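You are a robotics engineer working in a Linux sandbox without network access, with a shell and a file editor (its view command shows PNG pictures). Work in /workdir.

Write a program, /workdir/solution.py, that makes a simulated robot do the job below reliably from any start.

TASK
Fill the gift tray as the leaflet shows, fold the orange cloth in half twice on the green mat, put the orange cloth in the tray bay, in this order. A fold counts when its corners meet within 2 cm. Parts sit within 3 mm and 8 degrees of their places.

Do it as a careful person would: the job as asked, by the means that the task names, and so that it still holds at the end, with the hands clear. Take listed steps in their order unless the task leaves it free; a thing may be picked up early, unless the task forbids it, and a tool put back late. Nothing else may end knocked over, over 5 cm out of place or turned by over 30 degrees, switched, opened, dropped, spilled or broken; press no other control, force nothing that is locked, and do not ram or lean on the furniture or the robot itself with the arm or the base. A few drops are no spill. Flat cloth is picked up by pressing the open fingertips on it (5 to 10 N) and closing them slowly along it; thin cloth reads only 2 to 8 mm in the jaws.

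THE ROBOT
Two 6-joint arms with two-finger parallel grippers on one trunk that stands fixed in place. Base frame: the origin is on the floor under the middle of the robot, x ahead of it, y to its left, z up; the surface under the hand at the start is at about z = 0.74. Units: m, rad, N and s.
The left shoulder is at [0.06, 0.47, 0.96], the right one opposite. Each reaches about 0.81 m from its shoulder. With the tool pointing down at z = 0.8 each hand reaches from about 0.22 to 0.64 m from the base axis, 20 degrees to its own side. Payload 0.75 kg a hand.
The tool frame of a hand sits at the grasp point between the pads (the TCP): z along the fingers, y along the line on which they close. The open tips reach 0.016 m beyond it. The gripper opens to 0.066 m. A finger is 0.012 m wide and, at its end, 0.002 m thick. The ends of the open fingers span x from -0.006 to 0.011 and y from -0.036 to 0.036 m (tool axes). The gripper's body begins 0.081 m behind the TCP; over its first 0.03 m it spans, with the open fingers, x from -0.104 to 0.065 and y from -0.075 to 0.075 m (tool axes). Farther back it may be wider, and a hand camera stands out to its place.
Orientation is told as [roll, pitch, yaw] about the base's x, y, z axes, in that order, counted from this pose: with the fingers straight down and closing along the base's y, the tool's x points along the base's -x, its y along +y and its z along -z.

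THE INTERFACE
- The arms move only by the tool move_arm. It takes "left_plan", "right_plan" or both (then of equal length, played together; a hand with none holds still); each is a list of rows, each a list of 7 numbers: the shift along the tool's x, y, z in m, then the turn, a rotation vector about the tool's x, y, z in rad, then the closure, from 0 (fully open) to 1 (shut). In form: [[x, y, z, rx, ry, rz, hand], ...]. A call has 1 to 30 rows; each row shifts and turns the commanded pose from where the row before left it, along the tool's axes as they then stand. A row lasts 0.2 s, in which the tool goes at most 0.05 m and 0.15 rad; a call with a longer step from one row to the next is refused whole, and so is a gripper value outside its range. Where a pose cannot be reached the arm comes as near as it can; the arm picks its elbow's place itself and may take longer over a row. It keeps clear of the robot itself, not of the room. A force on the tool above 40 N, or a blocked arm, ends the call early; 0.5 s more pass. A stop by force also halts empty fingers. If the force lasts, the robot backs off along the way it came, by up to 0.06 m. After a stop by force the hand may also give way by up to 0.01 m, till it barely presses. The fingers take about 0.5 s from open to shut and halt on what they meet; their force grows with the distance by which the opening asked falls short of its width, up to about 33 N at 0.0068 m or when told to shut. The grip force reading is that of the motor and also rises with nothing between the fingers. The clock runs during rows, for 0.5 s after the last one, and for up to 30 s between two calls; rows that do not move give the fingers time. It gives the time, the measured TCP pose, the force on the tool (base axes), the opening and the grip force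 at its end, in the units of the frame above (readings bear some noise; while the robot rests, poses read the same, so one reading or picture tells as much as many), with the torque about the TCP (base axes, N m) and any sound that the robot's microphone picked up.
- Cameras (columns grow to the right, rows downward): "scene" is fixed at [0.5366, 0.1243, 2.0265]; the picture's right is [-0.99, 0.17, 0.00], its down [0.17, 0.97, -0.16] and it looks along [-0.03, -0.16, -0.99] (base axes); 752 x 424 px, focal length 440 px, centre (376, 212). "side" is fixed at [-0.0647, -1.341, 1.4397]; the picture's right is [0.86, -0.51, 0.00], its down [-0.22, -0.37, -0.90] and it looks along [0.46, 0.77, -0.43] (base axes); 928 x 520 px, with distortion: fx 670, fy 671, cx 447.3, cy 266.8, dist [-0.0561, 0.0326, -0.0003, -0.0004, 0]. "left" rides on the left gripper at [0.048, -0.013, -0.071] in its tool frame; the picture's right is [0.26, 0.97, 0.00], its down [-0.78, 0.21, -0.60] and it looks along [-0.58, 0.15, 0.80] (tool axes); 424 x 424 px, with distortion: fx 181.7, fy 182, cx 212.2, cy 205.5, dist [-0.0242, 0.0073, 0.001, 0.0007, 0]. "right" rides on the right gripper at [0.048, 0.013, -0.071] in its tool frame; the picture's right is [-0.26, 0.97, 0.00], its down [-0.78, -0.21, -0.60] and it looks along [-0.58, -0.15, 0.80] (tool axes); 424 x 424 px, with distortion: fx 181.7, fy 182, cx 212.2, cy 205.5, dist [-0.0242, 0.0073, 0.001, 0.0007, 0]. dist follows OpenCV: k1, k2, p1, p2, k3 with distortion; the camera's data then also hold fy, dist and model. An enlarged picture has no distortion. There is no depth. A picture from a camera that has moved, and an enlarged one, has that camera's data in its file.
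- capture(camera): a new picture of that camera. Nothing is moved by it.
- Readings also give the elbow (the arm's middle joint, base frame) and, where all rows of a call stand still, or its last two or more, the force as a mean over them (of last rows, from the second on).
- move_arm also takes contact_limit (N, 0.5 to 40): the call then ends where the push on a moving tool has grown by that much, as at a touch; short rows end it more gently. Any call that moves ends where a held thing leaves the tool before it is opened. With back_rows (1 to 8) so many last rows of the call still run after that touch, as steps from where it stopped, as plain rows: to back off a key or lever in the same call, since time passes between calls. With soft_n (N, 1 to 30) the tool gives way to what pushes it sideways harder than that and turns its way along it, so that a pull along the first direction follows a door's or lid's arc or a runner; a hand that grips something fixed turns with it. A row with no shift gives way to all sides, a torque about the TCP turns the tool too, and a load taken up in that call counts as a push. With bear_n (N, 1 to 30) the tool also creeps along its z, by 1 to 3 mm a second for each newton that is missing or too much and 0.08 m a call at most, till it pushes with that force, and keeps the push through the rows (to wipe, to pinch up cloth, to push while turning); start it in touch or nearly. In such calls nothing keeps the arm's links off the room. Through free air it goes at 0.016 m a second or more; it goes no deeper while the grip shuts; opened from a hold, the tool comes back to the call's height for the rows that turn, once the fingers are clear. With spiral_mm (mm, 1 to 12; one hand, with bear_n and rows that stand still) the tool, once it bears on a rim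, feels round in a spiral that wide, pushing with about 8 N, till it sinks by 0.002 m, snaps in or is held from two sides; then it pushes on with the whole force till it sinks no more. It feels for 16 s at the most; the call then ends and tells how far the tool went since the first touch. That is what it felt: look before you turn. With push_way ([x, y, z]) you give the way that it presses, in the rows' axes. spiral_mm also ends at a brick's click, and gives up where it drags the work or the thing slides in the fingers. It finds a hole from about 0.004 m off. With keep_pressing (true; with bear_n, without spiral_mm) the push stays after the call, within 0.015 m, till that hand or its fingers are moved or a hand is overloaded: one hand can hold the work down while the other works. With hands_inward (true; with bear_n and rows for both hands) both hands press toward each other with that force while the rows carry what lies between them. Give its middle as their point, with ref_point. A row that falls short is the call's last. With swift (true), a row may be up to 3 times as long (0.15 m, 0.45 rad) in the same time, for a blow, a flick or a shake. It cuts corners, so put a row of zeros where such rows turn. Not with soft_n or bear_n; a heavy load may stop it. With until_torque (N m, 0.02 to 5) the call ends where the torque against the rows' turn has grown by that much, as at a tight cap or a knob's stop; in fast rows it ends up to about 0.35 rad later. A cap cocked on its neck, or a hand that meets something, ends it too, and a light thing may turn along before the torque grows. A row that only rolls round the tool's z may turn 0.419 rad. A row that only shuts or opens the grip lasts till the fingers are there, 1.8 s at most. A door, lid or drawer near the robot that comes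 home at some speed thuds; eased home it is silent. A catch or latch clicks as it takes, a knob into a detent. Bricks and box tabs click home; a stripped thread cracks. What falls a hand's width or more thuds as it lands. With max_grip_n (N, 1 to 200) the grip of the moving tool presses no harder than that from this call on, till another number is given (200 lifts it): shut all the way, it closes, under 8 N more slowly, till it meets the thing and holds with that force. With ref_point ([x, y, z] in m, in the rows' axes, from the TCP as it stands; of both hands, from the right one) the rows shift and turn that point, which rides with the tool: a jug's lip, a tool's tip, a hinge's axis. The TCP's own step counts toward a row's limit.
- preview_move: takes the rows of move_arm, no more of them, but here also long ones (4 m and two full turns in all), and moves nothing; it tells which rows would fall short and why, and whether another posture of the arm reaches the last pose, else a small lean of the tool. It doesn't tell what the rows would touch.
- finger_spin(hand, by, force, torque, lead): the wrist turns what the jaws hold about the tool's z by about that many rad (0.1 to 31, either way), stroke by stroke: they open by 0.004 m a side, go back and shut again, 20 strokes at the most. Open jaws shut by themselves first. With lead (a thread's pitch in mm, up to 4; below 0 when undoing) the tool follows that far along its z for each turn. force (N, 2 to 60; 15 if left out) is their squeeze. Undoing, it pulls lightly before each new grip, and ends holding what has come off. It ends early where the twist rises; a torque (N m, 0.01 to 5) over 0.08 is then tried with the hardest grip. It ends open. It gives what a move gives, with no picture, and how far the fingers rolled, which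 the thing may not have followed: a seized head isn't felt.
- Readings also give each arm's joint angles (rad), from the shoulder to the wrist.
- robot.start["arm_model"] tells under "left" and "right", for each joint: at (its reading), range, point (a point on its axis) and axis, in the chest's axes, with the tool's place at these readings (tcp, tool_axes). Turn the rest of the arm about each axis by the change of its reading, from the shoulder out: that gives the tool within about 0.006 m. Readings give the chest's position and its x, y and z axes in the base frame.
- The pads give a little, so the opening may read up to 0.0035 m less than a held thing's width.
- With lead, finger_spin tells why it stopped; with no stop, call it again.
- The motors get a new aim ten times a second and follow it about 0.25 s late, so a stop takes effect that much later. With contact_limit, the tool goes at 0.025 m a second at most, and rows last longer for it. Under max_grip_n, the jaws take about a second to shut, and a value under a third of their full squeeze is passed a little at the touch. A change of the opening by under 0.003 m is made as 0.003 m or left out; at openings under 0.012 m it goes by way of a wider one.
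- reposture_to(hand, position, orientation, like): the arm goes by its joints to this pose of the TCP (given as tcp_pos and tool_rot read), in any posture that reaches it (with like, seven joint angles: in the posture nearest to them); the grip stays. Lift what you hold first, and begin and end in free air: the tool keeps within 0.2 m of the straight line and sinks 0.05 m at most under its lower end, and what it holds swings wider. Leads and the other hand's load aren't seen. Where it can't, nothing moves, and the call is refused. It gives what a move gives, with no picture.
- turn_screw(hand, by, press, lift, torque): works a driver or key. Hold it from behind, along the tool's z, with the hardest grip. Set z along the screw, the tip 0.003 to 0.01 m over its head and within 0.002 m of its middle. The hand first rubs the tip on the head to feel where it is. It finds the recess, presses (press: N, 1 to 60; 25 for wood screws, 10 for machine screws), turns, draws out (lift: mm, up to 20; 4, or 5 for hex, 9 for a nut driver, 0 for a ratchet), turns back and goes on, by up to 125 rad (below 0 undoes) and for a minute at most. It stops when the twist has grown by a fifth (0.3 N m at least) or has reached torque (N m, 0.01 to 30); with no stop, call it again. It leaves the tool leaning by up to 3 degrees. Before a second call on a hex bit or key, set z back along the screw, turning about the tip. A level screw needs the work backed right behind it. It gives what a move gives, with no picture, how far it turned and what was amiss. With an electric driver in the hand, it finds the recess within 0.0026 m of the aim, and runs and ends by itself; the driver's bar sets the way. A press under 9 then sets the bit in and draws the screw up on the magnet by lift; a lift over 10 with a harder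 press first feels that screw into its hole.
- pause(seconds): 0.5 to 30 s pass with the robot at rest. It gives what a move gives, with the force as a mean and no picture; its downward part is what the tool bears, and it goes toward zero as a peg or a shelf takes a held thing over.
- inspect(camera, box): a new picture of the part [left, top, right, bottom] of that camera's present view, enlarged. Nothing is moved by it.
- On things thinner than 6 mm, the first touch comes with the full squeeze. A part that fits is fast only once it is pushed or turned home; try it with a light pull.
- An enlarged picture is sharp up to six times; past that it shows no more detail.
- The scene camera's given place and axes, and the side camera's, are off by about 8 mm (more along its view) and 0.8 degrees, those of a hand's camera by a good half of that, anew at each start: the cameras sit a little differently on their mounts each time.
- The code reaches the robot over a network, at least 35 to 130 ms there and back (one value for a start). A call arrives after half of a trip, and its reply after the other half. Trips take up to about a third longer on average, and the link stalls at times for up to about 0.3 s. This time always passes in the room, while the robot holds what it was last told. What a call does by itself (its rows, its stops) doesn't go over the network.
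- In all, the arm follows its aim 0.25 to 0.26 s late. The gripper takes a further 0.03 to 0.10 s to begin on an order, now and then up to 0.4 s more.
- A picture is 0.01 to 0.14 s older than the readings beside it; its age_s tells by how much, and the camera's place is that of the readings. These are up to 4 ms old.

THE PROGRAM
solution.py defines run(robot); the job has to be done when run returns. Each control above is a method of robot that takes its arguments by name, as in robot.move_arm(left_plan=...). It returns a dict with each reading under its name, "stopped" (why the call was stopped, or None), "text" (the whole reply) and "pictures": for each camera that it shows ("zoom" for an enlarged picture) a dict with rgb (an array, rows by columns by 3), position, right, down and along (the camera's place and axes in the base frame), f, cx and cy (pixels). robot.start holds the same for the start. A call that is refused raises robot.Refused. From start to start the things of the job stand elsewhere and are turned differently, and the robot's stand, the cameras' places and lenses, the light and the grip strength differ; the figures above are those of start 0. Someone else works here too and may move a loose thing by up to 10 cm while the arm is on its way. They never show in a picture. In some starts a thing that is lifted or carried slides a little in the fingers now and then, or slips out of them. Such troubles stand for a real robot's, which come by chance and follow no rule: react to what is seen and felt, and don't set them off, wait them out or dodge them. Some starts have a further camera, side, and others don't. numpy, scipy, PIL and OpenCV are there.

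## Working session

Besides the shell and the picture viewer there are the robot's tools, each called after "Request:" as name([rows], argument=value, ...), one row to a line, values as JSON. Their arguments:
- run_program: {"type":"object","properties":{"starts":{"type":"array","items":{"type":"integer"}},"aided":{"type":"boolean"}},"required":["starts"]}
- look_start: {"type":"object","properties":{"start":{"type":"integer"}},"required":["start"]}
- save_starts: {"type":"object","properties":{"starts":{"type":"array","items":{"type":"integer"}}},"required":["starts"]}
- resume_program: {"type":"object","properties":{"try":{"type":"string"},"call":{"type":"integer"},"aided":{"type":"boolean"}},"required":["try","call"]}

Start 0 reads:
time_s: 0.0
left_tcp_pos: [0.3487, 0.0497, 1.0069]
left_tool_rot: [0.014, 0.009, -0.005]
left_contact_force: [1.0, 0.2, 0.3]
left_torque: [0.03, 0.0, -0.02]
left_grip_width: 0.066
left_gripper_force: 0.0
left_joint angles: [0.969, 0.581, 0.0, 0.894, 0.0, 1.682, 0.963]
left_elbow: [0.182, 0.2928, 1.178]
right_tcp_pos: [0.3648, -0.2956, 1.0803]
right_tool_rot: [-0.009, 0.01, 0.004]
right_contact_force: [0.2, 0.1, -0.1]
right_torque: [-0.02, 0.04, 0.01]
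right_grip_width: 0.066
right_gripper_force: 0.1
right_joint angles: [0.52, -0.017, 0.0, 1.525, -0.002, 1.648, 0.517]
right_elbow: [0.107, -0.4431, 1.261]
chest position: [-0.0001, 0.0, 0.96]
chest axes: [[1.0, 0.0, 0.0], [0.0, 1.0, 0.0], [0.0, 0.0, 1.0]]
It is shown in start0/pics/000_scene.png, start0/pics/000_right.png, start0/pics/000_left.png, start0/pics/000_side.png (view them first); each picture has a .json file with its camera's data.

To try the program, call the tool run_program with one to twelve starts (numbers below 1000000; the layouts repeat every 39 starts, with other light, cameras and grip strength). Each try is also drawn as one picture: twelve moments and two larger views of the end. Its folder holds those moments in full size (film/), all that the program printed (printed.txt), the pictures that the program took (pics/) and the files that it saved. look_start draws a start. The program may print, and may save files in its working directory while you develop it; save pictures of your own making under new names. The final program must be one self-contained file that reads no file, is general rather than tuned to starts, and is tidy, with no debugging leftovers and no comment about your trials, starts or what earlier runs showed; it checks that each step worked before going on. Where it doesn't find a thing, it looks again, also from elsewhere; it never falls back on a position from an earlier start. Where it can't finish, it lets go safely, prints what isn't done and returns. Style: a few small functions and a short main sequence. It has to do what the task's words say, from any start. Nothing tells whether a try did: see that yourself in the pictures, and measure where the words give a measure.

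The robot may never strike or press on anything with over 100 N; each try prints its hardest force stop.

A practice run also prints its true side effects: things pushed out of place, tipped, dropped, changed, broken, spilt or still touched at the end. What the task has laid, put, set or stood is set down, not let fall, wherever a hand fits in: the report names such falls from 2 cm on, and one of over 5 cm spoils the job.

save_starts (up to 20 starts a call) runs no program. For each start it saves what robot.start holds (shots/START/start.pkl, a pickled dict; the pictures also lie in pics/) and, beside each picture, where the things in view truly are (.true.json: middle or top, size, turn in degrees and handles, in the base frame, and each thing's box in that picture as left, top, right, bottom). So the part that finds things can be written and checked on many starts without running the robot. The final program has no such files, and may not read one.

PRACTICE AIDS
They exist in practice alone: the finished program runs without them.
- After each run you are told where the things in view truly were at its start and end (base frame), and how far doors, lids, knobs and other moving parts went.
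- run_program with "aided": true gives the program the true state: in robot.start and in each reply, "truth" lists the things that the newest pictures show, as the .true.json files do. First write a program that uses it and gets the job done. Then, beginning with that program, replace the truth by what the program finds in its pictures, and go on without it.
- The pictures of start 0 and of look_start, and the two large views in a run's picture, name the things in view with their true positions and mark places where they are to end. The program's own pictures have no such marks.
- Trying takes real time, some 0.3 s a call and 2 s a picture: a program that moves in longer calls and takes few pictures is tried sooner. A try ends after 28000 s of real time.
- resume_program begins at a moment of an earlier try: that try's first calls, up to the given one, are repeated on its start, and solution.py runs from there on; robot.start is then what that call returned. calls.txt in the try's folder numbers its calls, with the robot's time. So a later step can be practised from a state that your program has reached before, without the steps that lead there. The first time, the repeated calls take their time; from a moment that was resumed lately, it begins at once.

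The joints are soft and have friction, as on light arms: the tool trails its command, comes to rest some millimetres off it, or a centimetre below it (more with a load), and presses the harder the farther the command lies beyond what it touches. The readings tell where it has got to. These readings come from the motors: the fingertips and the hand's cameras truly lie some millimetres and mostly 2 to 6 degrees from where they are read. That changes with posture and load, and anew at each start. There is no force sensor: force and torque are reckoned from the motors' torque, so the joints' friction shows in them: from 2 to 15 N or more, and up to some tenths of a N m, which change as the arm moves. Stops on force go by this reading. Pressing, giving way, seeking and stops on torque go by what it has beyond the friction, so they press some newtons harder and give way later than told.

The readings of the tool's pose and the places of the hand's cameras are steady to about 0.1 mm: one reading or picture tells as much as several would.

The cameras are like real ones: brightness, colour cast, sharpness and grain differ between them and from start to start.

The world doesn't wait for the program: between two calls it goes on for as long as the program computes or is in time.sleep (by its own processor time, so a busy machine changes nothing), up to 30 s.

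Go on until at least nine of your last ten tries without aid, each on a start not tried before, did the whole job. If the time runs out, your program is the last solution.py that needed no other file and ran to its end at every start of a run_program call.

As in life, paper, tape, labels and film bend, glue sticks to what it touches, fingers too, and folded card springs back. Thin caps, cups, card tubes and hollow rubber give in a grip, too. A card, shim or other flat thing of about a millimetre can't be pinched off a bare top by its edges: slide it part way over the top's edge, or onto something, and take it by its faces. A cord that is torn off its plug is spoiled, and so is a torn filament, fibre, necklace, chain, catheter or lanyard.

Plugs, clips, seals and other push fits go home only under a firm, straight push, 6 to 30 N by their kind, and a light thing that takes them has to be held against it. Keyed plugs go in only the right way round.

```bash
cd /workdir; ls -laR . | head -50; cat start0/pics/*.json; nproc; free -g; python3 -V; pip list 2>/dev/null
```

```text
.:
total 16
drwxr-xr-x  4 agent agent 4096 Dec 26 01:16 .
drwxr-xr-x 22 root  root  4096 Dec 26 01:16 ..
drwxr-xr-x  2 agent agent 4096 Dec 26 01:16 pics
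drwxr-xr-x  3 agent agent 4096 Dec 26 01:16 start0

./pics:
total 8
drwxr-xr-x 2 agent agent 4096 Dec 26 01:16 .
drwxr-xr-x 4 agent agent 4096 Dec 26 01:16 ..

./start0:
total 12
drwxr-xr-x 3 agent agent 4096 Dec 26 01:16 .
drwxr-xr-x 4 agent agent 4096 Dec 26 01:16 ..
drwxr-xr-x 2 agent agent 4096 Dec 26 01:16 pics

./start0/pics:
total 1688
drwxr-xr-x 2 agent agent   4096 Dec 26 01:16 .
drwxr-xr-x 3 agent agent   4096 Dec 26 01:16 ..
-rw-r--r-- 1 agent agent    274 Jan  1  1970 000_left.json
-rw-r--r-- 1 agent agent 268327 Jan  1  1970 000_left.png
-rw-r--r-- 1 agent agent    277 Jan  1  1970 000_right.json
-rw-r--r-- 1 agent agent 290445 Jan  1  1970 000_right.png
-rw-r--r-- 1 agent agent    198 Jan  1  1970 000_scene.json
-rw-r--r-- 1 agent agent 425885 Jan  1  1970 000_scene.png
-rw-r--r-- 1 agent agent    278 Jan  1  1970 000_side.json
-rw-r--r-- 1 agent agent 716765 Jan  1  1970 000_side.png
{"position": [0.3013, 0.0371, 1.0778], "right": [-0.2518, 0.9677, 0.0151], "down": [0.7816, 0.1943, 0.5927], "along": [0.5706, 0.161, -0.8053], "f": 181.7, "cx": 212.2, "cy": 205.5, "fy": 182.0, "dist": [-0.0242, 0.0073, 0.001, 0.0007, 0], "model": "radial", "age_s": 0.034}{"position": [0.3175, -0.2834, 1.1512], "right": [0.252, 0.9677, -0.0106], "down": [0.7824, -0.1972, 0.5907], "along": [0.5695, -0.1572, -0.8069], "f": 181.7, "cx": 212.2, "cy": 205.5, "fy": 182.0, "dist": [-0.0242, 0.0073, 0.001, 0.0007, 0], "model": "radial", "age_s": 0.028}{"position": [0.5366, 0.1243, 2.0265], "right": [-0.9856, 0.1692, 0.0], "down": [0.1671, 0.9732, -0.1577], "along": [-0.0267, -0.1554, -0.9875], "f": 440.5, "cx": 376.0, "cy": 212.0, "age_s": 0.038}{"position": [-0.0647, -1.341, 1.4397], "right": [0.8578, -0.514, 0.0], "down": [-0.2221, -0.3706, -0.9018], "along": [0.4635, 0.7736, -0.4321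], "f": 670.0, "cx": 447.3, "cy": 266.8, "fy": 671.0, "dist": [-0.0561, 0.0326, -0.0003, -0.0004, 0], "model": "radial", "age_s": 0.033}2
               total        used        free      shared  buff/cache   available
Mem:               3           0           3           0           0           3
Swap:              0           0           0
Python 3.13.15
```

View /workdir/start0/pics/000_scene.png

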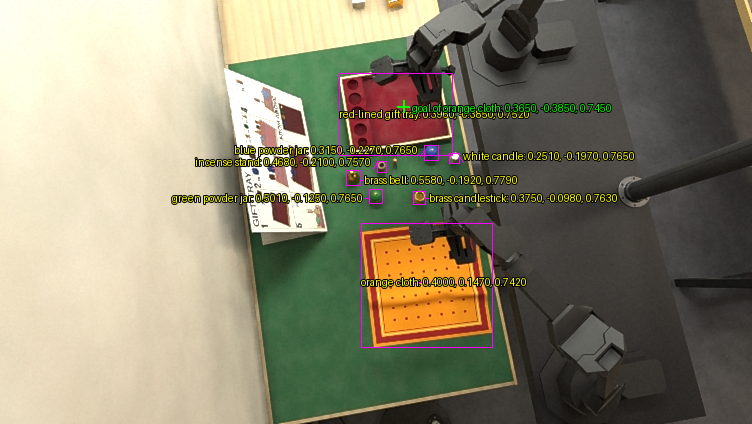

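View /workdir/start0/pics/000_right.png

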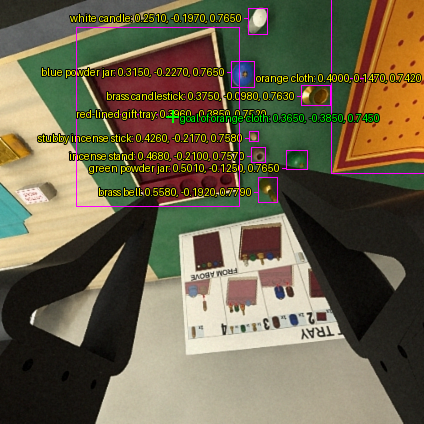

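View /workdir/start0/pics/000_left.png

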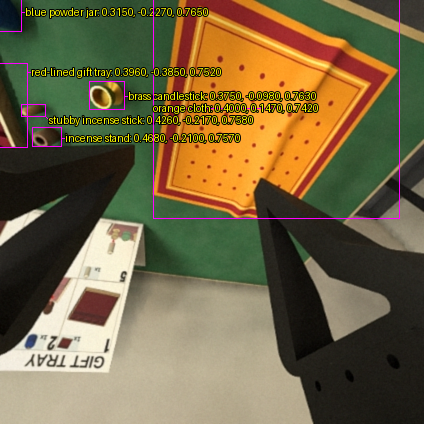

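View /workdir/start0/pics/000_side.png

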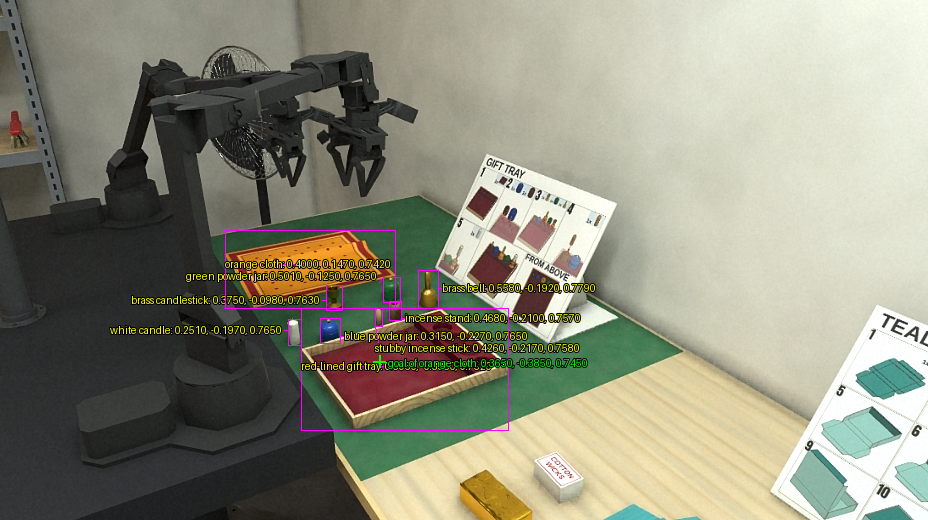

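Request:
save_starts(starts=[0,1,2,3,4,5,6,7,8,9,10,11,12,13,14,15,16,17,18,19])

```text
shots/0: start.pkl, pics/000_scene.true.json, pics/000_right.true.json, pics/000_left.true.json, pics/000_side.true.json
shots/1: start.pkl, pics/000_scene.true.json, pics/000_right.true.json, pics/000_left.true.json, pics/000_side.true.json
shots/2: start.pkl, pics/000_scene.true.json, pics/000_right.true.json, pics/000_left.true.json, pics/000_side.true.json
shots/3: start.pkl, pics/000_scene.true.json, pics/000_right.true.json, pics/000_left.true.json, pics/000_side.true.json
shots/4: start.pkl, pics/000_scene.true.json, pics/000_right.true.json, pics/000_left.true.json, pics/000_side.true.json
shots/5: start.pkl, pics/000_scene.true.json, pics/000_right.true.json, pics/000_left.true.json, pics/000_side.true.json
shots/6: start.pkl, pics/000_scene.true.json, pics/000_right.true.json, pics/000_left.true.json, pics/000_side.true.json
shots/7: start.pkl, pics/000_scene.true.json, pics/000_right.true.json, pics/000_left.true.json, pics/000_side.true.json
shots/8: start.pkl, pics/000_scene.true.json, pics/000_right.true.json, pics/000_left.true.json, pics/000_side.true.json
shots/9: start.pkl, pics/000_scene.true.json, pics/000_right.true.json, pics/000_left.true.json, pics/000_side.true.json
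shots/10: start.pkl, pics/000_scene.true.json, pics/000_right.true.json, pics/000_left.true.json, pics/000_side.true.json
shots/11: start.pkl, pics/000_scene.true.json, pics/000_right.true.json, pics/000_left.true.json, pics/000_side.true.json
shots/12: start.pkl, pics/000_scene.true.json, pics/000_right.true.json, pics/000_left.true.json, pics/000_side.true.json
shots/13: start.pkl, pics/000_scene.true.json, pics/000_right.true.json, pics/000_left.true.json, pics/000_side.true.json
shots/14: start.pkl, pics/000_scene.true.json, pics/000_right.true.json, pics/000_left.true.json, pics/000_side.true.json
shots/15: start.pkl, pics/000_scene.true.json, pics/000_right.true.json, pics/000_left.true.json, pics/000_side.true.json
shots/16: start.pkl, pics/000_scene.true.json, pics/000_right.true.json, pics/000_left.true.json, pics/000_side.true.json
shots/17: start.pkl, pics/000_scene.true.json, pics/000_right.true.json, pics/000_left.true.json, pics/000_side.true.json
shots/18: start.pkl, pics/000_scene.true.json, pics/000_right.true.json, pics/000_left.true.json, pics/000_side.true.json
shots/19: start.pkl, pics/000_scene.true.json, pics/000_right.true.json, pics/000_left.true.json, pics/000_side.true.json
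```

Request:
save_starts(starts=[20,21,22,23,24,25,26,27,28,29,30,31,32,33,34,35,36,37,38,39])

```text
shots/20: start.pkl, pics/000_scene.true.json, pics/000_right.true.json, pics/000_left.true.json, pics/000_side.true.json
shots/21: start.pkl, pics/000_scene.true.json, pics/000_right.true.json, pics/000_left.true.json, pics/000_side.true.json
shots/22: start.pkl, pics/000_scene.true.json, pics/000_right.true.json, pics/000_left.true.json, pics/000_side.true.json
shots/23: start.pkl, pics/000_scene.true.json, pics/000_right.true.json, pics/000_left.true.json, pics/000_side.true.json
shots/24: start.pkl, pics/000_scene.true.json, pics/000_right.true.json, pics/000_left.true.json, pics/000_side.true.json
shots/25: start.pkl, pics/000_scene.true.json, pics/000_right.true.json, pics/000_left.true.json, pics/000_side.true.json
shots/26: start.pkl, pics/000_scene.true.json, pics/000_right.true.json, pics/000_left.true.json, pics/000_side.true.json
shots/27: start.pkl, pics/000_scene.true.json, pics/000_right.true.json, pics/000_left.true.json, pics/000_side.true.json
shots/28: start.pkl, pics/000_scene.true.json, pics/000_right.true.json, pics/000_left.true.json, pics/000_side.true.json
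shots/29: start.pkl, pics/000_scene.true.json, pics/000_right.true.json, pics/000_left.true.json, pics/000_side.true.json
shots/30: start.pkl, pics/000_scene.true.json, pics/000_right.true.json, pics/000_left.true.json, pics/000_side.true.json
shots/31: start.pkl, pics/000_scene.true.json, pics/000_right.true.json, pics/000_left.true.json, pics/000_side.true.json
shots/32: start.pkl, pics/000_scene.true.json, pics/000_right.true.json, pics/000_left.true.json, pics/000_side.true.json
shots/33: start.pkl, pics/000_scene.true.json, pics/000_right.true.json, pics/000_left.true.json, pics/000_side.true.json
shots/34: start.pkl, pics/000_scene.true.json, pics/000_right.true.json, pics/000_left.true.json, pics/000_side.true.json
shots/35: start.pkl, pics/000_scene.true.json, pics/000_right.true.json, pics/000_left.true.json, pics/000_side.true.json
shots/36: start.pkl, pics/000_scene.true.json, pics/000_right.true.json, pics/000_left.true.json, pics/000_side.true.json
shots/37: start.pkl, pics/000_scene.true.json, pics/000_right.true.json, pics/000_left.true.json, pics/000_side.true.json
shots/38: start.pkl, pics/000_scene.true.json, pics/000_right.true.json, pics/000_left.true.json, pics/000_side.true.json
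shots/39: start.pkl, pics/000_scene.true.json, pics/000_right.true.json, pics/000_left.true.json, pics/000_side.true.json
```

```bash
cd /workdir; ls shots/0 shots/0/pics; cat shots/0/pics/000_scene.true.json; echo; cat shots/0/pics/000_side.true.json; python3 -c "
import pickle
s=pickle.load(open('shots/0/start.pkl','rb'))
for k,v in s.items():
    if k=='pictures':
        for c,p in v.items(): print(c,{a:(b if a!='rgb' else b.shape) for a,b in p.items()})
    else: print(k,repr(v))
import numpy,scipy,cv2,PIL;print(numpy.__version__,scipy.__version__,cv2.__version__,PIL.__version__)
"; python3 -c "import matplotlib" ; python3 -c "import sklearn"; python3 -c "import torch"; which gcc
```

```text
shots/0:
pics
start.pkl

shots/0/pics:
000_left.json
000_left.png
000_left.true.json
000_right.json
000_right.png
000_right.true.json
000_scene.json
000_scene.png
000_scene.true.json
000_side.json
000_side.png
000_side.true.json
{"time_s": 0.0, "things": [{"name": "incense stand", "centre": [0.468, -0.21, 0.757], "size": [0.026, 0.026, 0.034], "yaw": -124.0, "tilt": 0, "foot_top_z": [0.74, 0.774], "box": [377, 161, 386, 172]}, {"name": "blue powder jar", "centre": [0.315, -0.227, 0.765], "size": [0.036, 0.036, 0.051], "yaw": -81.0, "tilt": 0, "foot_top_z": [0.74, 0.791], "box": [424, 145, 438, 160]}, {"name": "brass bell", "centre": [0.558, -0.192, 0.779], "size": [0.042, 0.042, 0.079], "yaw": -79.0, "tilt": 0, "foot_top_z": [0.74, 0.819], "box": [346, 170, 360, 185]}, {"name": "green powder jar", "centre": [0.501, -0.125, 0.765], "size": [0.036, 0.036, 0.051], "yaw": -156.0, "tilt": 0, "foot_top_z": [0.74, 0.791], "box": [369, 189, 382, 203]}, {"name": "brass candlestick", "centre": [0.375, -0.098, 0.763], "size": [0.032, 0.032, 0.046], "yaw": -52.0, "tilt": 0, "foot_top_z":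 [0.74, 0.786], "box": [413, 191, 425, 204]}, {"name": "white candle", "centre": [0.251, -0.197, 0.765], "size": [0.02, 0.02, 0.051], "yaw": 13.0, "tilt": 0, "foot_top_z": [0.74, 0.791], "box": [449, 153, 459, 163]}, {"name": "stubby incense stick", "centre": [0.426, -0.217, 0.758], "size": [0.012, 0.012, 0.036], "yaw": 46.0, "tilt": 0, "foot_top_z": [0.74, 0.776]}, {"name": "orange cloth", "centre": [0.4, 0.147, 0.742], "corners": [[0.578, 0.303, 0.74], [0.238, 0.32, 0.74], [0.222, -0.01, 0.74], [0.561, -0.027, 0.74]], "top_z": 0.757, "own_corners": [[0.238, 0.32, 0.74], [0.222, -0.01, 0.74], [0.561, -0.027, 0.74], [0.578, 0.303, 0.74]], "lies_open": 1.0, "box": [361, 223, 492, 347]}, {"name": "green mat", "top": [0.547, -0.08, 0.74], "size": [1.08, 0.68], "yaw": -90.0}, {"name": "tray bay", "top": [0.365, -0.385, 0.745], "size": [0.232, 0.232], "yaw": -90.0}, {"name": "red-lined gift tray", "centre": [0.396, -0.385, 0.752], "size": [0.244, 0.306, 0.024], "yaw": -90.0, "tilt": 0, "foot_top_z": [0.74, 0.764], "box": [339, 73, 452, 155]}]}
{"time_s": 0.0, "things": [{"name": "incense stand", "centre": [0.468, -0.21, 0.757], "size": [0.026, 0.026, 0.034], "yaw": -124.0, "tilt": 0, "foot_top_z": [0.74, 0.774], "box": [389, 301, 401, 320]}, {"name": "blue powder jar", "centre": [0.315, -0.227, 0.765], "size": [0.036, 0.036, 0.051], "yaw": -81.0, "tilt": 0, "foot_top_z": [0.74, 0.791], "box": [320, 318, 340, 343]}, {"name": "brass bell", "centre": [0.558, -0.192, 0.779], "size": [0.042, 0.042, 0.079], "yaw": -79.0, "tilt": 0, "foot_top_z": [0.74, 0.819], "box": [418, 270, 438, 308]}, {"name": "green powder jar", "centre": [0.501, -0.125, 0.765], "size": [0.036, 0.036, 0.051], "yaw": -156.0, "tilt": 0, "foot_top_z": [0.74, 0.791], "box": [383, 277, 400, 302]}, {"name": "brass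 candlestick", "centre": [0.375, -0.098, 0.763], "size": [0.032, 0.032, 0.046], "yaw": -52.0, "tilt": 0, "foot_top_z": [0.74, 0.786], "box": [326, 285, 342, 310]}, {"name": "white candle", "centre": [0.251, -0.197, 0.765], "size": [0.02, 0.02, 0.051], "yaw": 13.0, "tilt": 0, "foot_top_z": [0.74, 0.791], "box": [288, 319, 301, 345]}, {"name": "stubby incense stick", "centre": [0.426, -0.217, 0.758], "size": [0.012, 0.012, 0.036], "yaw": 46.0, "tilt": 0, "foot_top_z": [0.74, 0.776], "box": [375, 308, 382, 326]}, {"name": "orange cloth", "centre": [0.4, 0.147, 0.742], "corners": [[0.578, 0.303, 0.74], [0.238, 0.32, 0.74], [0.222, -0.01, 0.74], [0.561, -0.027, 0.74]], "top_z": 0.757, "own_corners": [[0.238, 0.32, 0.74], [0.222, -0.01, 0.74], [0.561, -0.027, 0.74], [0.578, 0.303, 0.74]], "lies_open": 1.0, "box": [225, 230, 395, 308]}, {"name": "green mat", "top": [0.547, -0.08, 0.74], "size": [1.08, 0.68], "yaw": -90.0}, {"name": "tray bay", "top": [0.365, -0.385, 0.745], "size": [0.232, 0.232], "yaw": -90.0}, {"name": "red-lined gift tray", "centre": [0.396, -0.385, 0.752], "size": [0.244, 0.306, 0.024], "yaw": -90.0, "tilt": 0, "foot_top_z": [0.74, 0.764], "box": [301, 308, 508, 430]}]}stopped None
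text 'time_s: 0.0\nleft_tcp_pos: [0.3487, 0.0497, 1.0069]\nleft_tool_rot: [0.014, 0.009, -0.005]\nleft_contact_force: [1.0, 0.2, 0.3]\nleft_torque: [0.03, 0.0, -0.02]\nleft_grip_width: 0.066\nleft_gripper_force: 0.0\nleft_joint angles: [0.969, 0.581, 0.0, 0.894, 0.0, 1.682, 0.963]\nleft_elbow: [0.182, 0.2928, 1.178]\nright_tcp_pos: [0.3648, -0.2956, 1.0803]\nright_tool_rot: [-0.009, 0.01, 0.004]\nright_contact_force: [0.2, 0.1, -0.1]\nright_torque: [-0.02, 0.04, 0.01]\nright_grip_width: 0.066\nright_gripper_force: 0.1\nright_joint angles: [0.52, -0.017, 0.0, 1.525, -0.002, 1.648, 0.517]\nright_elbow: [0.107, -0.4431, 1.261]\nchest position: [-0.0001, 0.0, 0.96]\nchest axes: [[1.0, 0.0, 0.0], [0.0, 1.0, 0.0], [0.0, 0.0, 1.0]]'
time_s 0.0
left_tcp_pos [0.3487, 0.0497, 1.0069]
left_tool_rot [0.014, 0.009, -0.005]
left_contact_force [1.0, 0.2, 0.3]
left_torque [0.03, 0.0, -0.02]
left_grip_width 0.066
left_gripper_force 0.0
left_joint angles [0.969, 0.581, 0.0, 0.894, 0.0, 1.682, 0.963]
left_elbow [0.182, 0.2928, 1.178]
right_tcp_pos [0.3648, -0.2956, 1.0803]
right_tool_rot [-0.009, 0.01, 0.004]
right_contact_force [0.2, 0.1, -0.1]
right_torque [-0.02, 0.04, 0.01]
right_grip_width 0.066
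right_gripper_force 0.1
right_joint angles [0.52, -0.017, 0.0, 1.525, -0.002, 1.648, 0.517]
right_elbow [0.107, -0.4431, 1.261]
chest position [-0.0001, 0.0, 0.96]
chest axes [[1.0, 0.0, 0.0], [0.0, 1.0, 0.0], [0.0, 0.0, 1.0]]
scene {'position': array([0.5366, 0.1243, 2.0265]), 'right': array([-0.9856,  0.1692,  0.    ]), 'down': array([ 0.1671,  0.9732, -0.1577]), 'along': array([-0.0267, -0.1554, -0.9875]), 'f': 440.5, 'cx': 376.0, 'cy': 212.0, 'age_s': 0.038, 'rgb': (424, 752, 3)}
right {'position': array([ 0.3175, -0.2834,  1.1512]), 'right': array([ 0.252 ,  0.9677, -0.0106]), 'down': array([ 0.7824, -0.1972,  0.5907]), 'along': array([ 0.5695, -0.1572, -0.8069]), 'f': 181.7, 'cx': 212.2, 'cy': 205.5, 'fy': 182.0, 'dist': array([-0.0242,  0.0073,  0.001 ,  0.0007,  0.    ]), 'model': 'radial', 'age_s': 0.028, 'rgb': (424, 424, 3)}
left {'position': array([0.3013, 0.0371, 1.0778]), 'right': array([-0.2518,  0.9677,  0.0151]), 'down': array([0.7816, 0.1943, 0.5927]), 'along': array([ 0.5706,  0.161 , -0.8053]), 'f': 181.7, 'cx': 212.2, 'cy': 205.5, 'fy': 182.0, 'dist': array([-0.0242,  0.0073,  0.001 ,  0.0007,  0.    ]), 'model': 'radial', 'age_s': 0.034, 'rgb': (424, 424, 3)}
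side {'position': array([-0.0647, -1.341 ,  1.4397]), 'right': array([ 0.8578, -0.514 ,  0.    ]), 'down': array([-0.2221, -0.3706, -0.9018]), 'along': array([ 0.4635,  0.7736, -0.4321]), 'f': 670.0, 'cx': 447.3, 'cy': 266.8, 'fy': 671.0, 'dist': array([-0.0561,  0.0326, -0.0003, -0.0004,  0.    ]), 'model': 'radial', 'age_s': 0.033, 'rgb': (520, 928, 3)}
arm_model {'left': {'at': [0.96883, 0.58172, 0.0, 0.89378, 0.0007, 1.68267, 0.96342], 'range': [[-3.05433, 3.05433], [-1.81514, 1.22173], [0.0, 0.0], [0.03491, 3.10669], [-3.05433, 3.05433], [-1.8326, 2.19911], [-3.05433, 3.05433]], 'point': [[0.06, 0.47, -0.0481], [0.06, 0.47, 0.0], [0.06, 0.47, 0.0], [0.1815, 0.2931, 0.2179], [0.2942, 0.129, 0.237], [0.3506, 0.047, 0.2465], [0.3496, 0.0483, 0.1418]], 'axis': [[0.0, 0.0, -1.0], [0.8242, 0.5662, 0.0], [0.0, 0.0, 0.0], [0.8242, 0.5662, 0.0], [-0.5637, 0.8205, -0.0952], [0.8243, 0.5662, -0.0007], [0.0099, -0.0132, 0.9999]], 'slides': [False, False, False, False, False, False, False], 'tcp': [0.3487, 0.0496, 0.0468], 'tool_axes': [[-0.9999, 0.0047, 0.0092], [0.0048, 0.9999, 0.0131], [-0.0091, 0.0132, -0.9999]]}, 'right': {'at': [0.52081, -0.01728, 0.0, 1.52472, -0.00175, 1.64794, 0.51679], 'range': [[-3.05433, 3.05433], [-1.81514, 1.22173], [0.0, 0.0], [0.03491, 3.10669], [-3.05433, 3.05433], [-1.8326, 2.19911], [-3.05433, 3.05433]], 'point': [[0.06, -0.47, -0.048], [0.06, -0.47, 0.0], [0.06, -0.47, 0.0], [0.1072, -0.4429, 0.301], [0.2803, -0.3436, 0.3136], [0.3669, -0.2939, 0.3199], [0.3657, -0.2948, 0.2152]], 'axis': [[0.0, 0.0, 1.0], [-0.4977, 0.8674, 0.0], [0.0, 0.0, 0.0], [-0.4977, 0.8674, 0.0], [0.8656, 0.4967, 0.0632], [-0.4976, 0.8674, -0.0017], [-0.0112, -0.0084, -0.9999]], 'slides': [False, False, False, False, False, False, False], 'tcp': [0.3647, -0.2956, 0.1202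], 'tool_axes': [[-0.9999, -0.0032, 0.0105], [-0.0033, 1.0, -0.0083], [-0.0104, -0.0084, -0.9999]]}}
2.3.5 1.16.1 4.12.0 12.3.0Traceback (most recent call last):
  File "<string>", line 1, in <module>
    import matplotlib
ModuleNotFoundError: No module named 'matplotlib'
Traceback (most recent call last):
  File "<string>", line 1, in <module>
    import sklearn
ModuleNotFoundError: No module named 'sklearn'
Traceback (most recent call last):
  File "<string>", line 1, in <module>
    import torch
ModuleNotFoundError: No module named 'torch'
which: no gcc in (/usr/local/sbin:/usr/local/bin:/usr/sbin:/usr/bin:/sbin:/bin)
```

```bash
cd /workdir; mkdir -p tmp; cat > tools_sheet.py <<'E'
import sys,cv2,numpy as np,glob
def sheet(files,cols,out,scale=1.0,crop=None,labels=None):
    ims=[]
    for i,f in enumerate(files):
        im=cv2.imread(f) if isinstance(f,str) else f
        if crop: im=im[crop[1]:crop[3],crop[0]:crop[2]]
        im=cv2.resize(im,None,fx=scale,fy=scale,interpolation=cv2.INTER_AREA if scale<1 else cv2.INTER_CUBIC)
        lab=labels[i] if labels else (f[-28:] if isinstance(f,str) else str(i))
        cv2.putText(im,str(lab),(3,14),0,0.45,(0,0,0),3);cv2.putText(im,str(lab),(3,14),0,0.45,(0,255,255),1)
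        ims.append(im)
    h=max(i.shape[0] for i in ims);w=max(i.shape[1] for i in ims)
    rows=(len(ims)+cols-1)//cols
    S=np.zeros((rows*h,cols*w,3),np.uint8)
    for k,i in enumerate(ims): S[k//cols*h:k//cols*h+i.shape[0],k%cols*w:k%cols*w+i.shape[1]]=i
    cv2.imwrite(out,S)
if __name__=='__main__':
    out,cols,scale=sys.argv[1],int(sys.argv[2]),float(sys.argv[3])
    sheet(sys.argv[4:],cols,out,scale)
E
python3 -c "
from tools_sheet import *
sheet([f'shots/{i}/pics/000_scene.png' for i in range(20)],5,'tmp/a.png',0.9,crop=(170,0,600,424),labels=range(20))
sheet([f'shots/{i}/pics/000_scene.png' for i in range(20,40)],5,'tmp/b.png',0.9,crop=(170,0,600,424),labels=range(20,40))
"
python3 - <<'E'
import json,pickle
for i in range(40):
    T={}
    for c in ['scene','right','left','side']:
        try:
            for t in json.load(open(f'/workdir/shots/{i}/pics/000_{c}.true.json'))['things']: T[t['name']]=t
        except: print('no',c)
    s=pickle.load(open(f'/workdir/shots/{i}/start.pkl','rb'))
    tr=T['red-lined gift tray'];c=T['orange cloth']
    print(i,'tray',tr['centre'][:2],tr['yaw'],tr['size'],'cloth',c['centre'],c['top_z'],'mat',T['green mat']['top'],T['green mat']['yaw'],len(T))
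E
```

```text
0 tray [0.396, -0.385] -90.0 [0.244, 0.306, 0.024] cloth [0.4, 0.147, 0.742] 0.757 mat [0.547, -0.08, 0.74] -90.0 11
1 tray [0.396, -0.285] -90.0 [0.244, 0.306, 0.024] cloth [0.484, 0.206, 0.742] 0.757 mat [0.547, 0.02, 0.74] -90.0 11
2 tray [0.396, -0.435] -90.0 [0.244, 0.306, 0.024] cloth [0.407, 0.073, 0.742] 0.757 mat [0.547, -0.13, 0.74] -90.0 11
3 tray [0.396, -0.385] -90.0 [0.244, 0.306, 0.024] cloth [0.448, 0.125, 0.742] 0.757 mat [0.547, -0.08, 0.74] -90.0 12
4 tray [0.396, -0.285] -90.0 [0.244, 0.306, 0.024] cloth [0.451, 0.258, 0.742] 0.757 mat [0.547, 0.02, 0.74] -90.0 11
5 tray [0.396, -0.385] -90.0 [0.244, 0.306, 0.024] cloth [0.451, 0.092, 0.742] 0.757 mat [0.547, -0.08, 0.74] -90.0 12
6 tray [0.396, -0.285] -90.0 [0.244, 0.306, 0.024] cloth [0.452, 0.245, 0.742] 0.757 mat [0.547, 0.02, 0.74] -90.0 11
7 tray [0.396, -0.385] -90.0 [0.244, 0.306, 0.024] cloth [0.491, 0.099, 0.742] 0.757 mat [0.547, -0.08, 0.74] -90.0 11
8 tray [0.396, -0.385] -90.0 [0.244, 0.306, 0.024] cloth [0.426, 0.134, 0.742] 0.757 mat [0.547, -0.08, 0.74] -90.0 12
9 tray [0.396, -0.285] -90.0 [0.244, 0.306, 0.024] cloth [0.429, 0.229, 0.742] 0.757 mat [0.547, 0.02, 0.74] -90.0 12
10 tray [0.396, -0.385] -90.0 [0.244, 0.306, 0.024] cloth [0.398, 0.139, 0.742] 0.757 mat [0.547, -0.08, 0.74] -90.0 11
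11 tray [0.396, -0.385] -90.0 [0.244, 0.306, 0.024] cloth [0.433, 0.137, 0.742] 0.757 mat [0.547, -0.08, 0.74] -90.0 12
12 tray [0.396, -0.385] -90.0 [0.244, 0.306, 0.024] cloth [0.423, 0.176, 0.742] 0.757 mat [0.547, -0.08, 0.74] -90.0 12
13 tray [0.396, -0.385] -90.0 [0.244, 0.306, 0.024] cloth [0.431, 0.154, 0.742] 0.757 mat [0.547, -0.08, 0.74] -90.0 12
14 tray [0.396, -0.385] -90.0 [0.244, 0.306, 0.024] cloth [0.413, 0.159, 0.742] 0.757 mat [0.547, -0.08, 0.74] -90.0 12
15 tray [0.446, -0.435] -90.0 [0.244, 0.306, 0.024] cloth [0.448, 0.077, 0.742] 0.757 mat [0.597, -0.13, 0.74] -90.0 11
16 tray [0.396, -0.285] -90.0 [0.244, 0.306, 0.024] cloth [0.434, 0.256, 0.742] 0.757 mat [0.547, 0.02, 0.74] -90.0 11
17 tray [0.396, -0.285] -90.0 [0.244, 0.306, 0.024] cloth [0.441, 0.24, 0.742] 0.757 mat [0.547, 0.02, 0.74] -90.0 11
18 tray [0.396, -0.385] -90.0 [0.244, 0.306, 0.024] cloth [0.438, 0.14, 0.742] 0.757 mat [0.547, -0.08, 0.74] -90.0 11
19 tray [0.396, -0.385] -90.0 [0.244, 0.306, 0.024] cloth [0.402, 0.143, 0.742] 0.757 mat [0.547, -0.08, 0.74] -90.0 12
20 tray [0.396, -0.485] -90.0 [0.244, 0.306, 0.024] cloth [0.436, 0.045, 0.742] 0.757 mat [0.547, -0.18, 0.74] -90.0 11
21 tray [0.396, -0.435] -90.0 [0.244, 0.306, 0.024] cloth [0.483, 0.07, 0.742] 0.758 mat [0.547, -0.13, 0.74] -90.0 11
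22 tray [0.396, -0.385] -90.0 [0.244, 0.306, 0.024] cloth [0.458, 0.154, 0.742] 0.757 mat [0.547, -0.08, 0.74] -90.0 12
23 tray [0.396, -0.285] -90.0 [0.244, 0.306, 0.024] cloth [0.424, 0.258, 0.742] 0.757 mat [0.547, 0.02, 0.74] -90.0 12
24 tray [0.396, -0.385] -90.0 [0.244, 0.306, 0.024] cloth [0.406, 0.128, 0.742] 0.757 mat [0.547, -0.08, 0.74] -90.0 12
25 tray [0.396, -0.385] -90.0 [0.244, 0.306, 0.024] cloth [0.396, 0.109, 0.742] 0.757 mat [0.547, -0.08, 0.74] -90.0 12
26 tray [0.446, -0.435] -90.0 [0.244, 0.306, 0.024] cloth [0.529, 0.063, 0.742] 0.757 mat [0.597, -0.13, 0.74] -90.0 11
27 tray [0.446, -0.485] -90.0 [0.244, 0.306, 0.024] cloth [0.486, 0.018, 0.742] 0.758 mat [0.597, -0.18, 0.74] -90.0 11
28 tray [0.396, -0.385] -90.0 [0.244, 0.306, 0.024] cloth [0.423, 0.163, 0.742] 0.757 mat [0.547, -0.08, 0.74] -90.0 12
29 tray [0.396, -0.385] -90.0 [0.244, 0.306, 0.024] cloth [0.423, 0.166, 0.742] 0.757 mat [0.547, -0.08, 0.74] -90.0 12
30 tray [0.396, -0.485] -90.0 [0.244, 0.306, 0.024] cloth [0.439, 0.009, 0.742] 0.757 mat [0.547, -0.18, 0.74] -90.0 12
31 tray [0.396, -0.385] -90.0 [0.244, 0.306, 0.024] cloth [0.408, 0.159, 0.742] 0.757 mat [0.547, -0.08, 0.74] -90.0 11
32 tray [0.396, -0.285] -90.0 [0.244, 0.306, 0.024] cloth [0.452, 0.218, 0.742] 0.757 mat [0.547, 0.02, 0.74] -90.0 11
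33 tray [0.396, -0.285] -90.0 [0.244, 0.306, 0.024] cloth [0.42, 0.234, 0.742] 0.757 mat [0.547, 0.02, 0.74] -90.0 12
34 tray [0.396, -0.385] -90.0 [0.244, 0.306, 0.024] cloth [0.406, 0.141, 0.742] 0.757 mat [0.547, -0.08, 0.74] -90.0 11
35 tray [0.396, -0.385] -90.0 [0.244, 0.306, 0.024] cloth [0.467, 0.124, 0.742] 0.757 mat [0.547, -0.08, 0.74] -90.0 11
36 tray [0.396, -0.385] -90.0 [0.244, 0.306, 0.024] cloth [0.47, 0.129, 0.742] 0.757 mat [0.547, -0.08, 0.74] -90.0 12
37 tray [0.396, -0.385] -90.0 [0.244, 0.306, 0.024] cloth [0.453, 0.147, 0.742] 0.757 mat [0.547, -0.08, 0.74] -90.0 12
38 tray [0.396, -0.385] -90.0 [0.244, 0.306, 0.024] cloth [0.429, 0.117, 0.742] 0.757 mat [0.547, -0.08, 0.74] -90.0 11
39 tray [0.396, -0.385] -90.0 [0.244, 0.306, 0.024] cloth [0.4, 0.147, 0.742] 0.757 mat [0.547, -0.08, 0.74] -90.0 11
```

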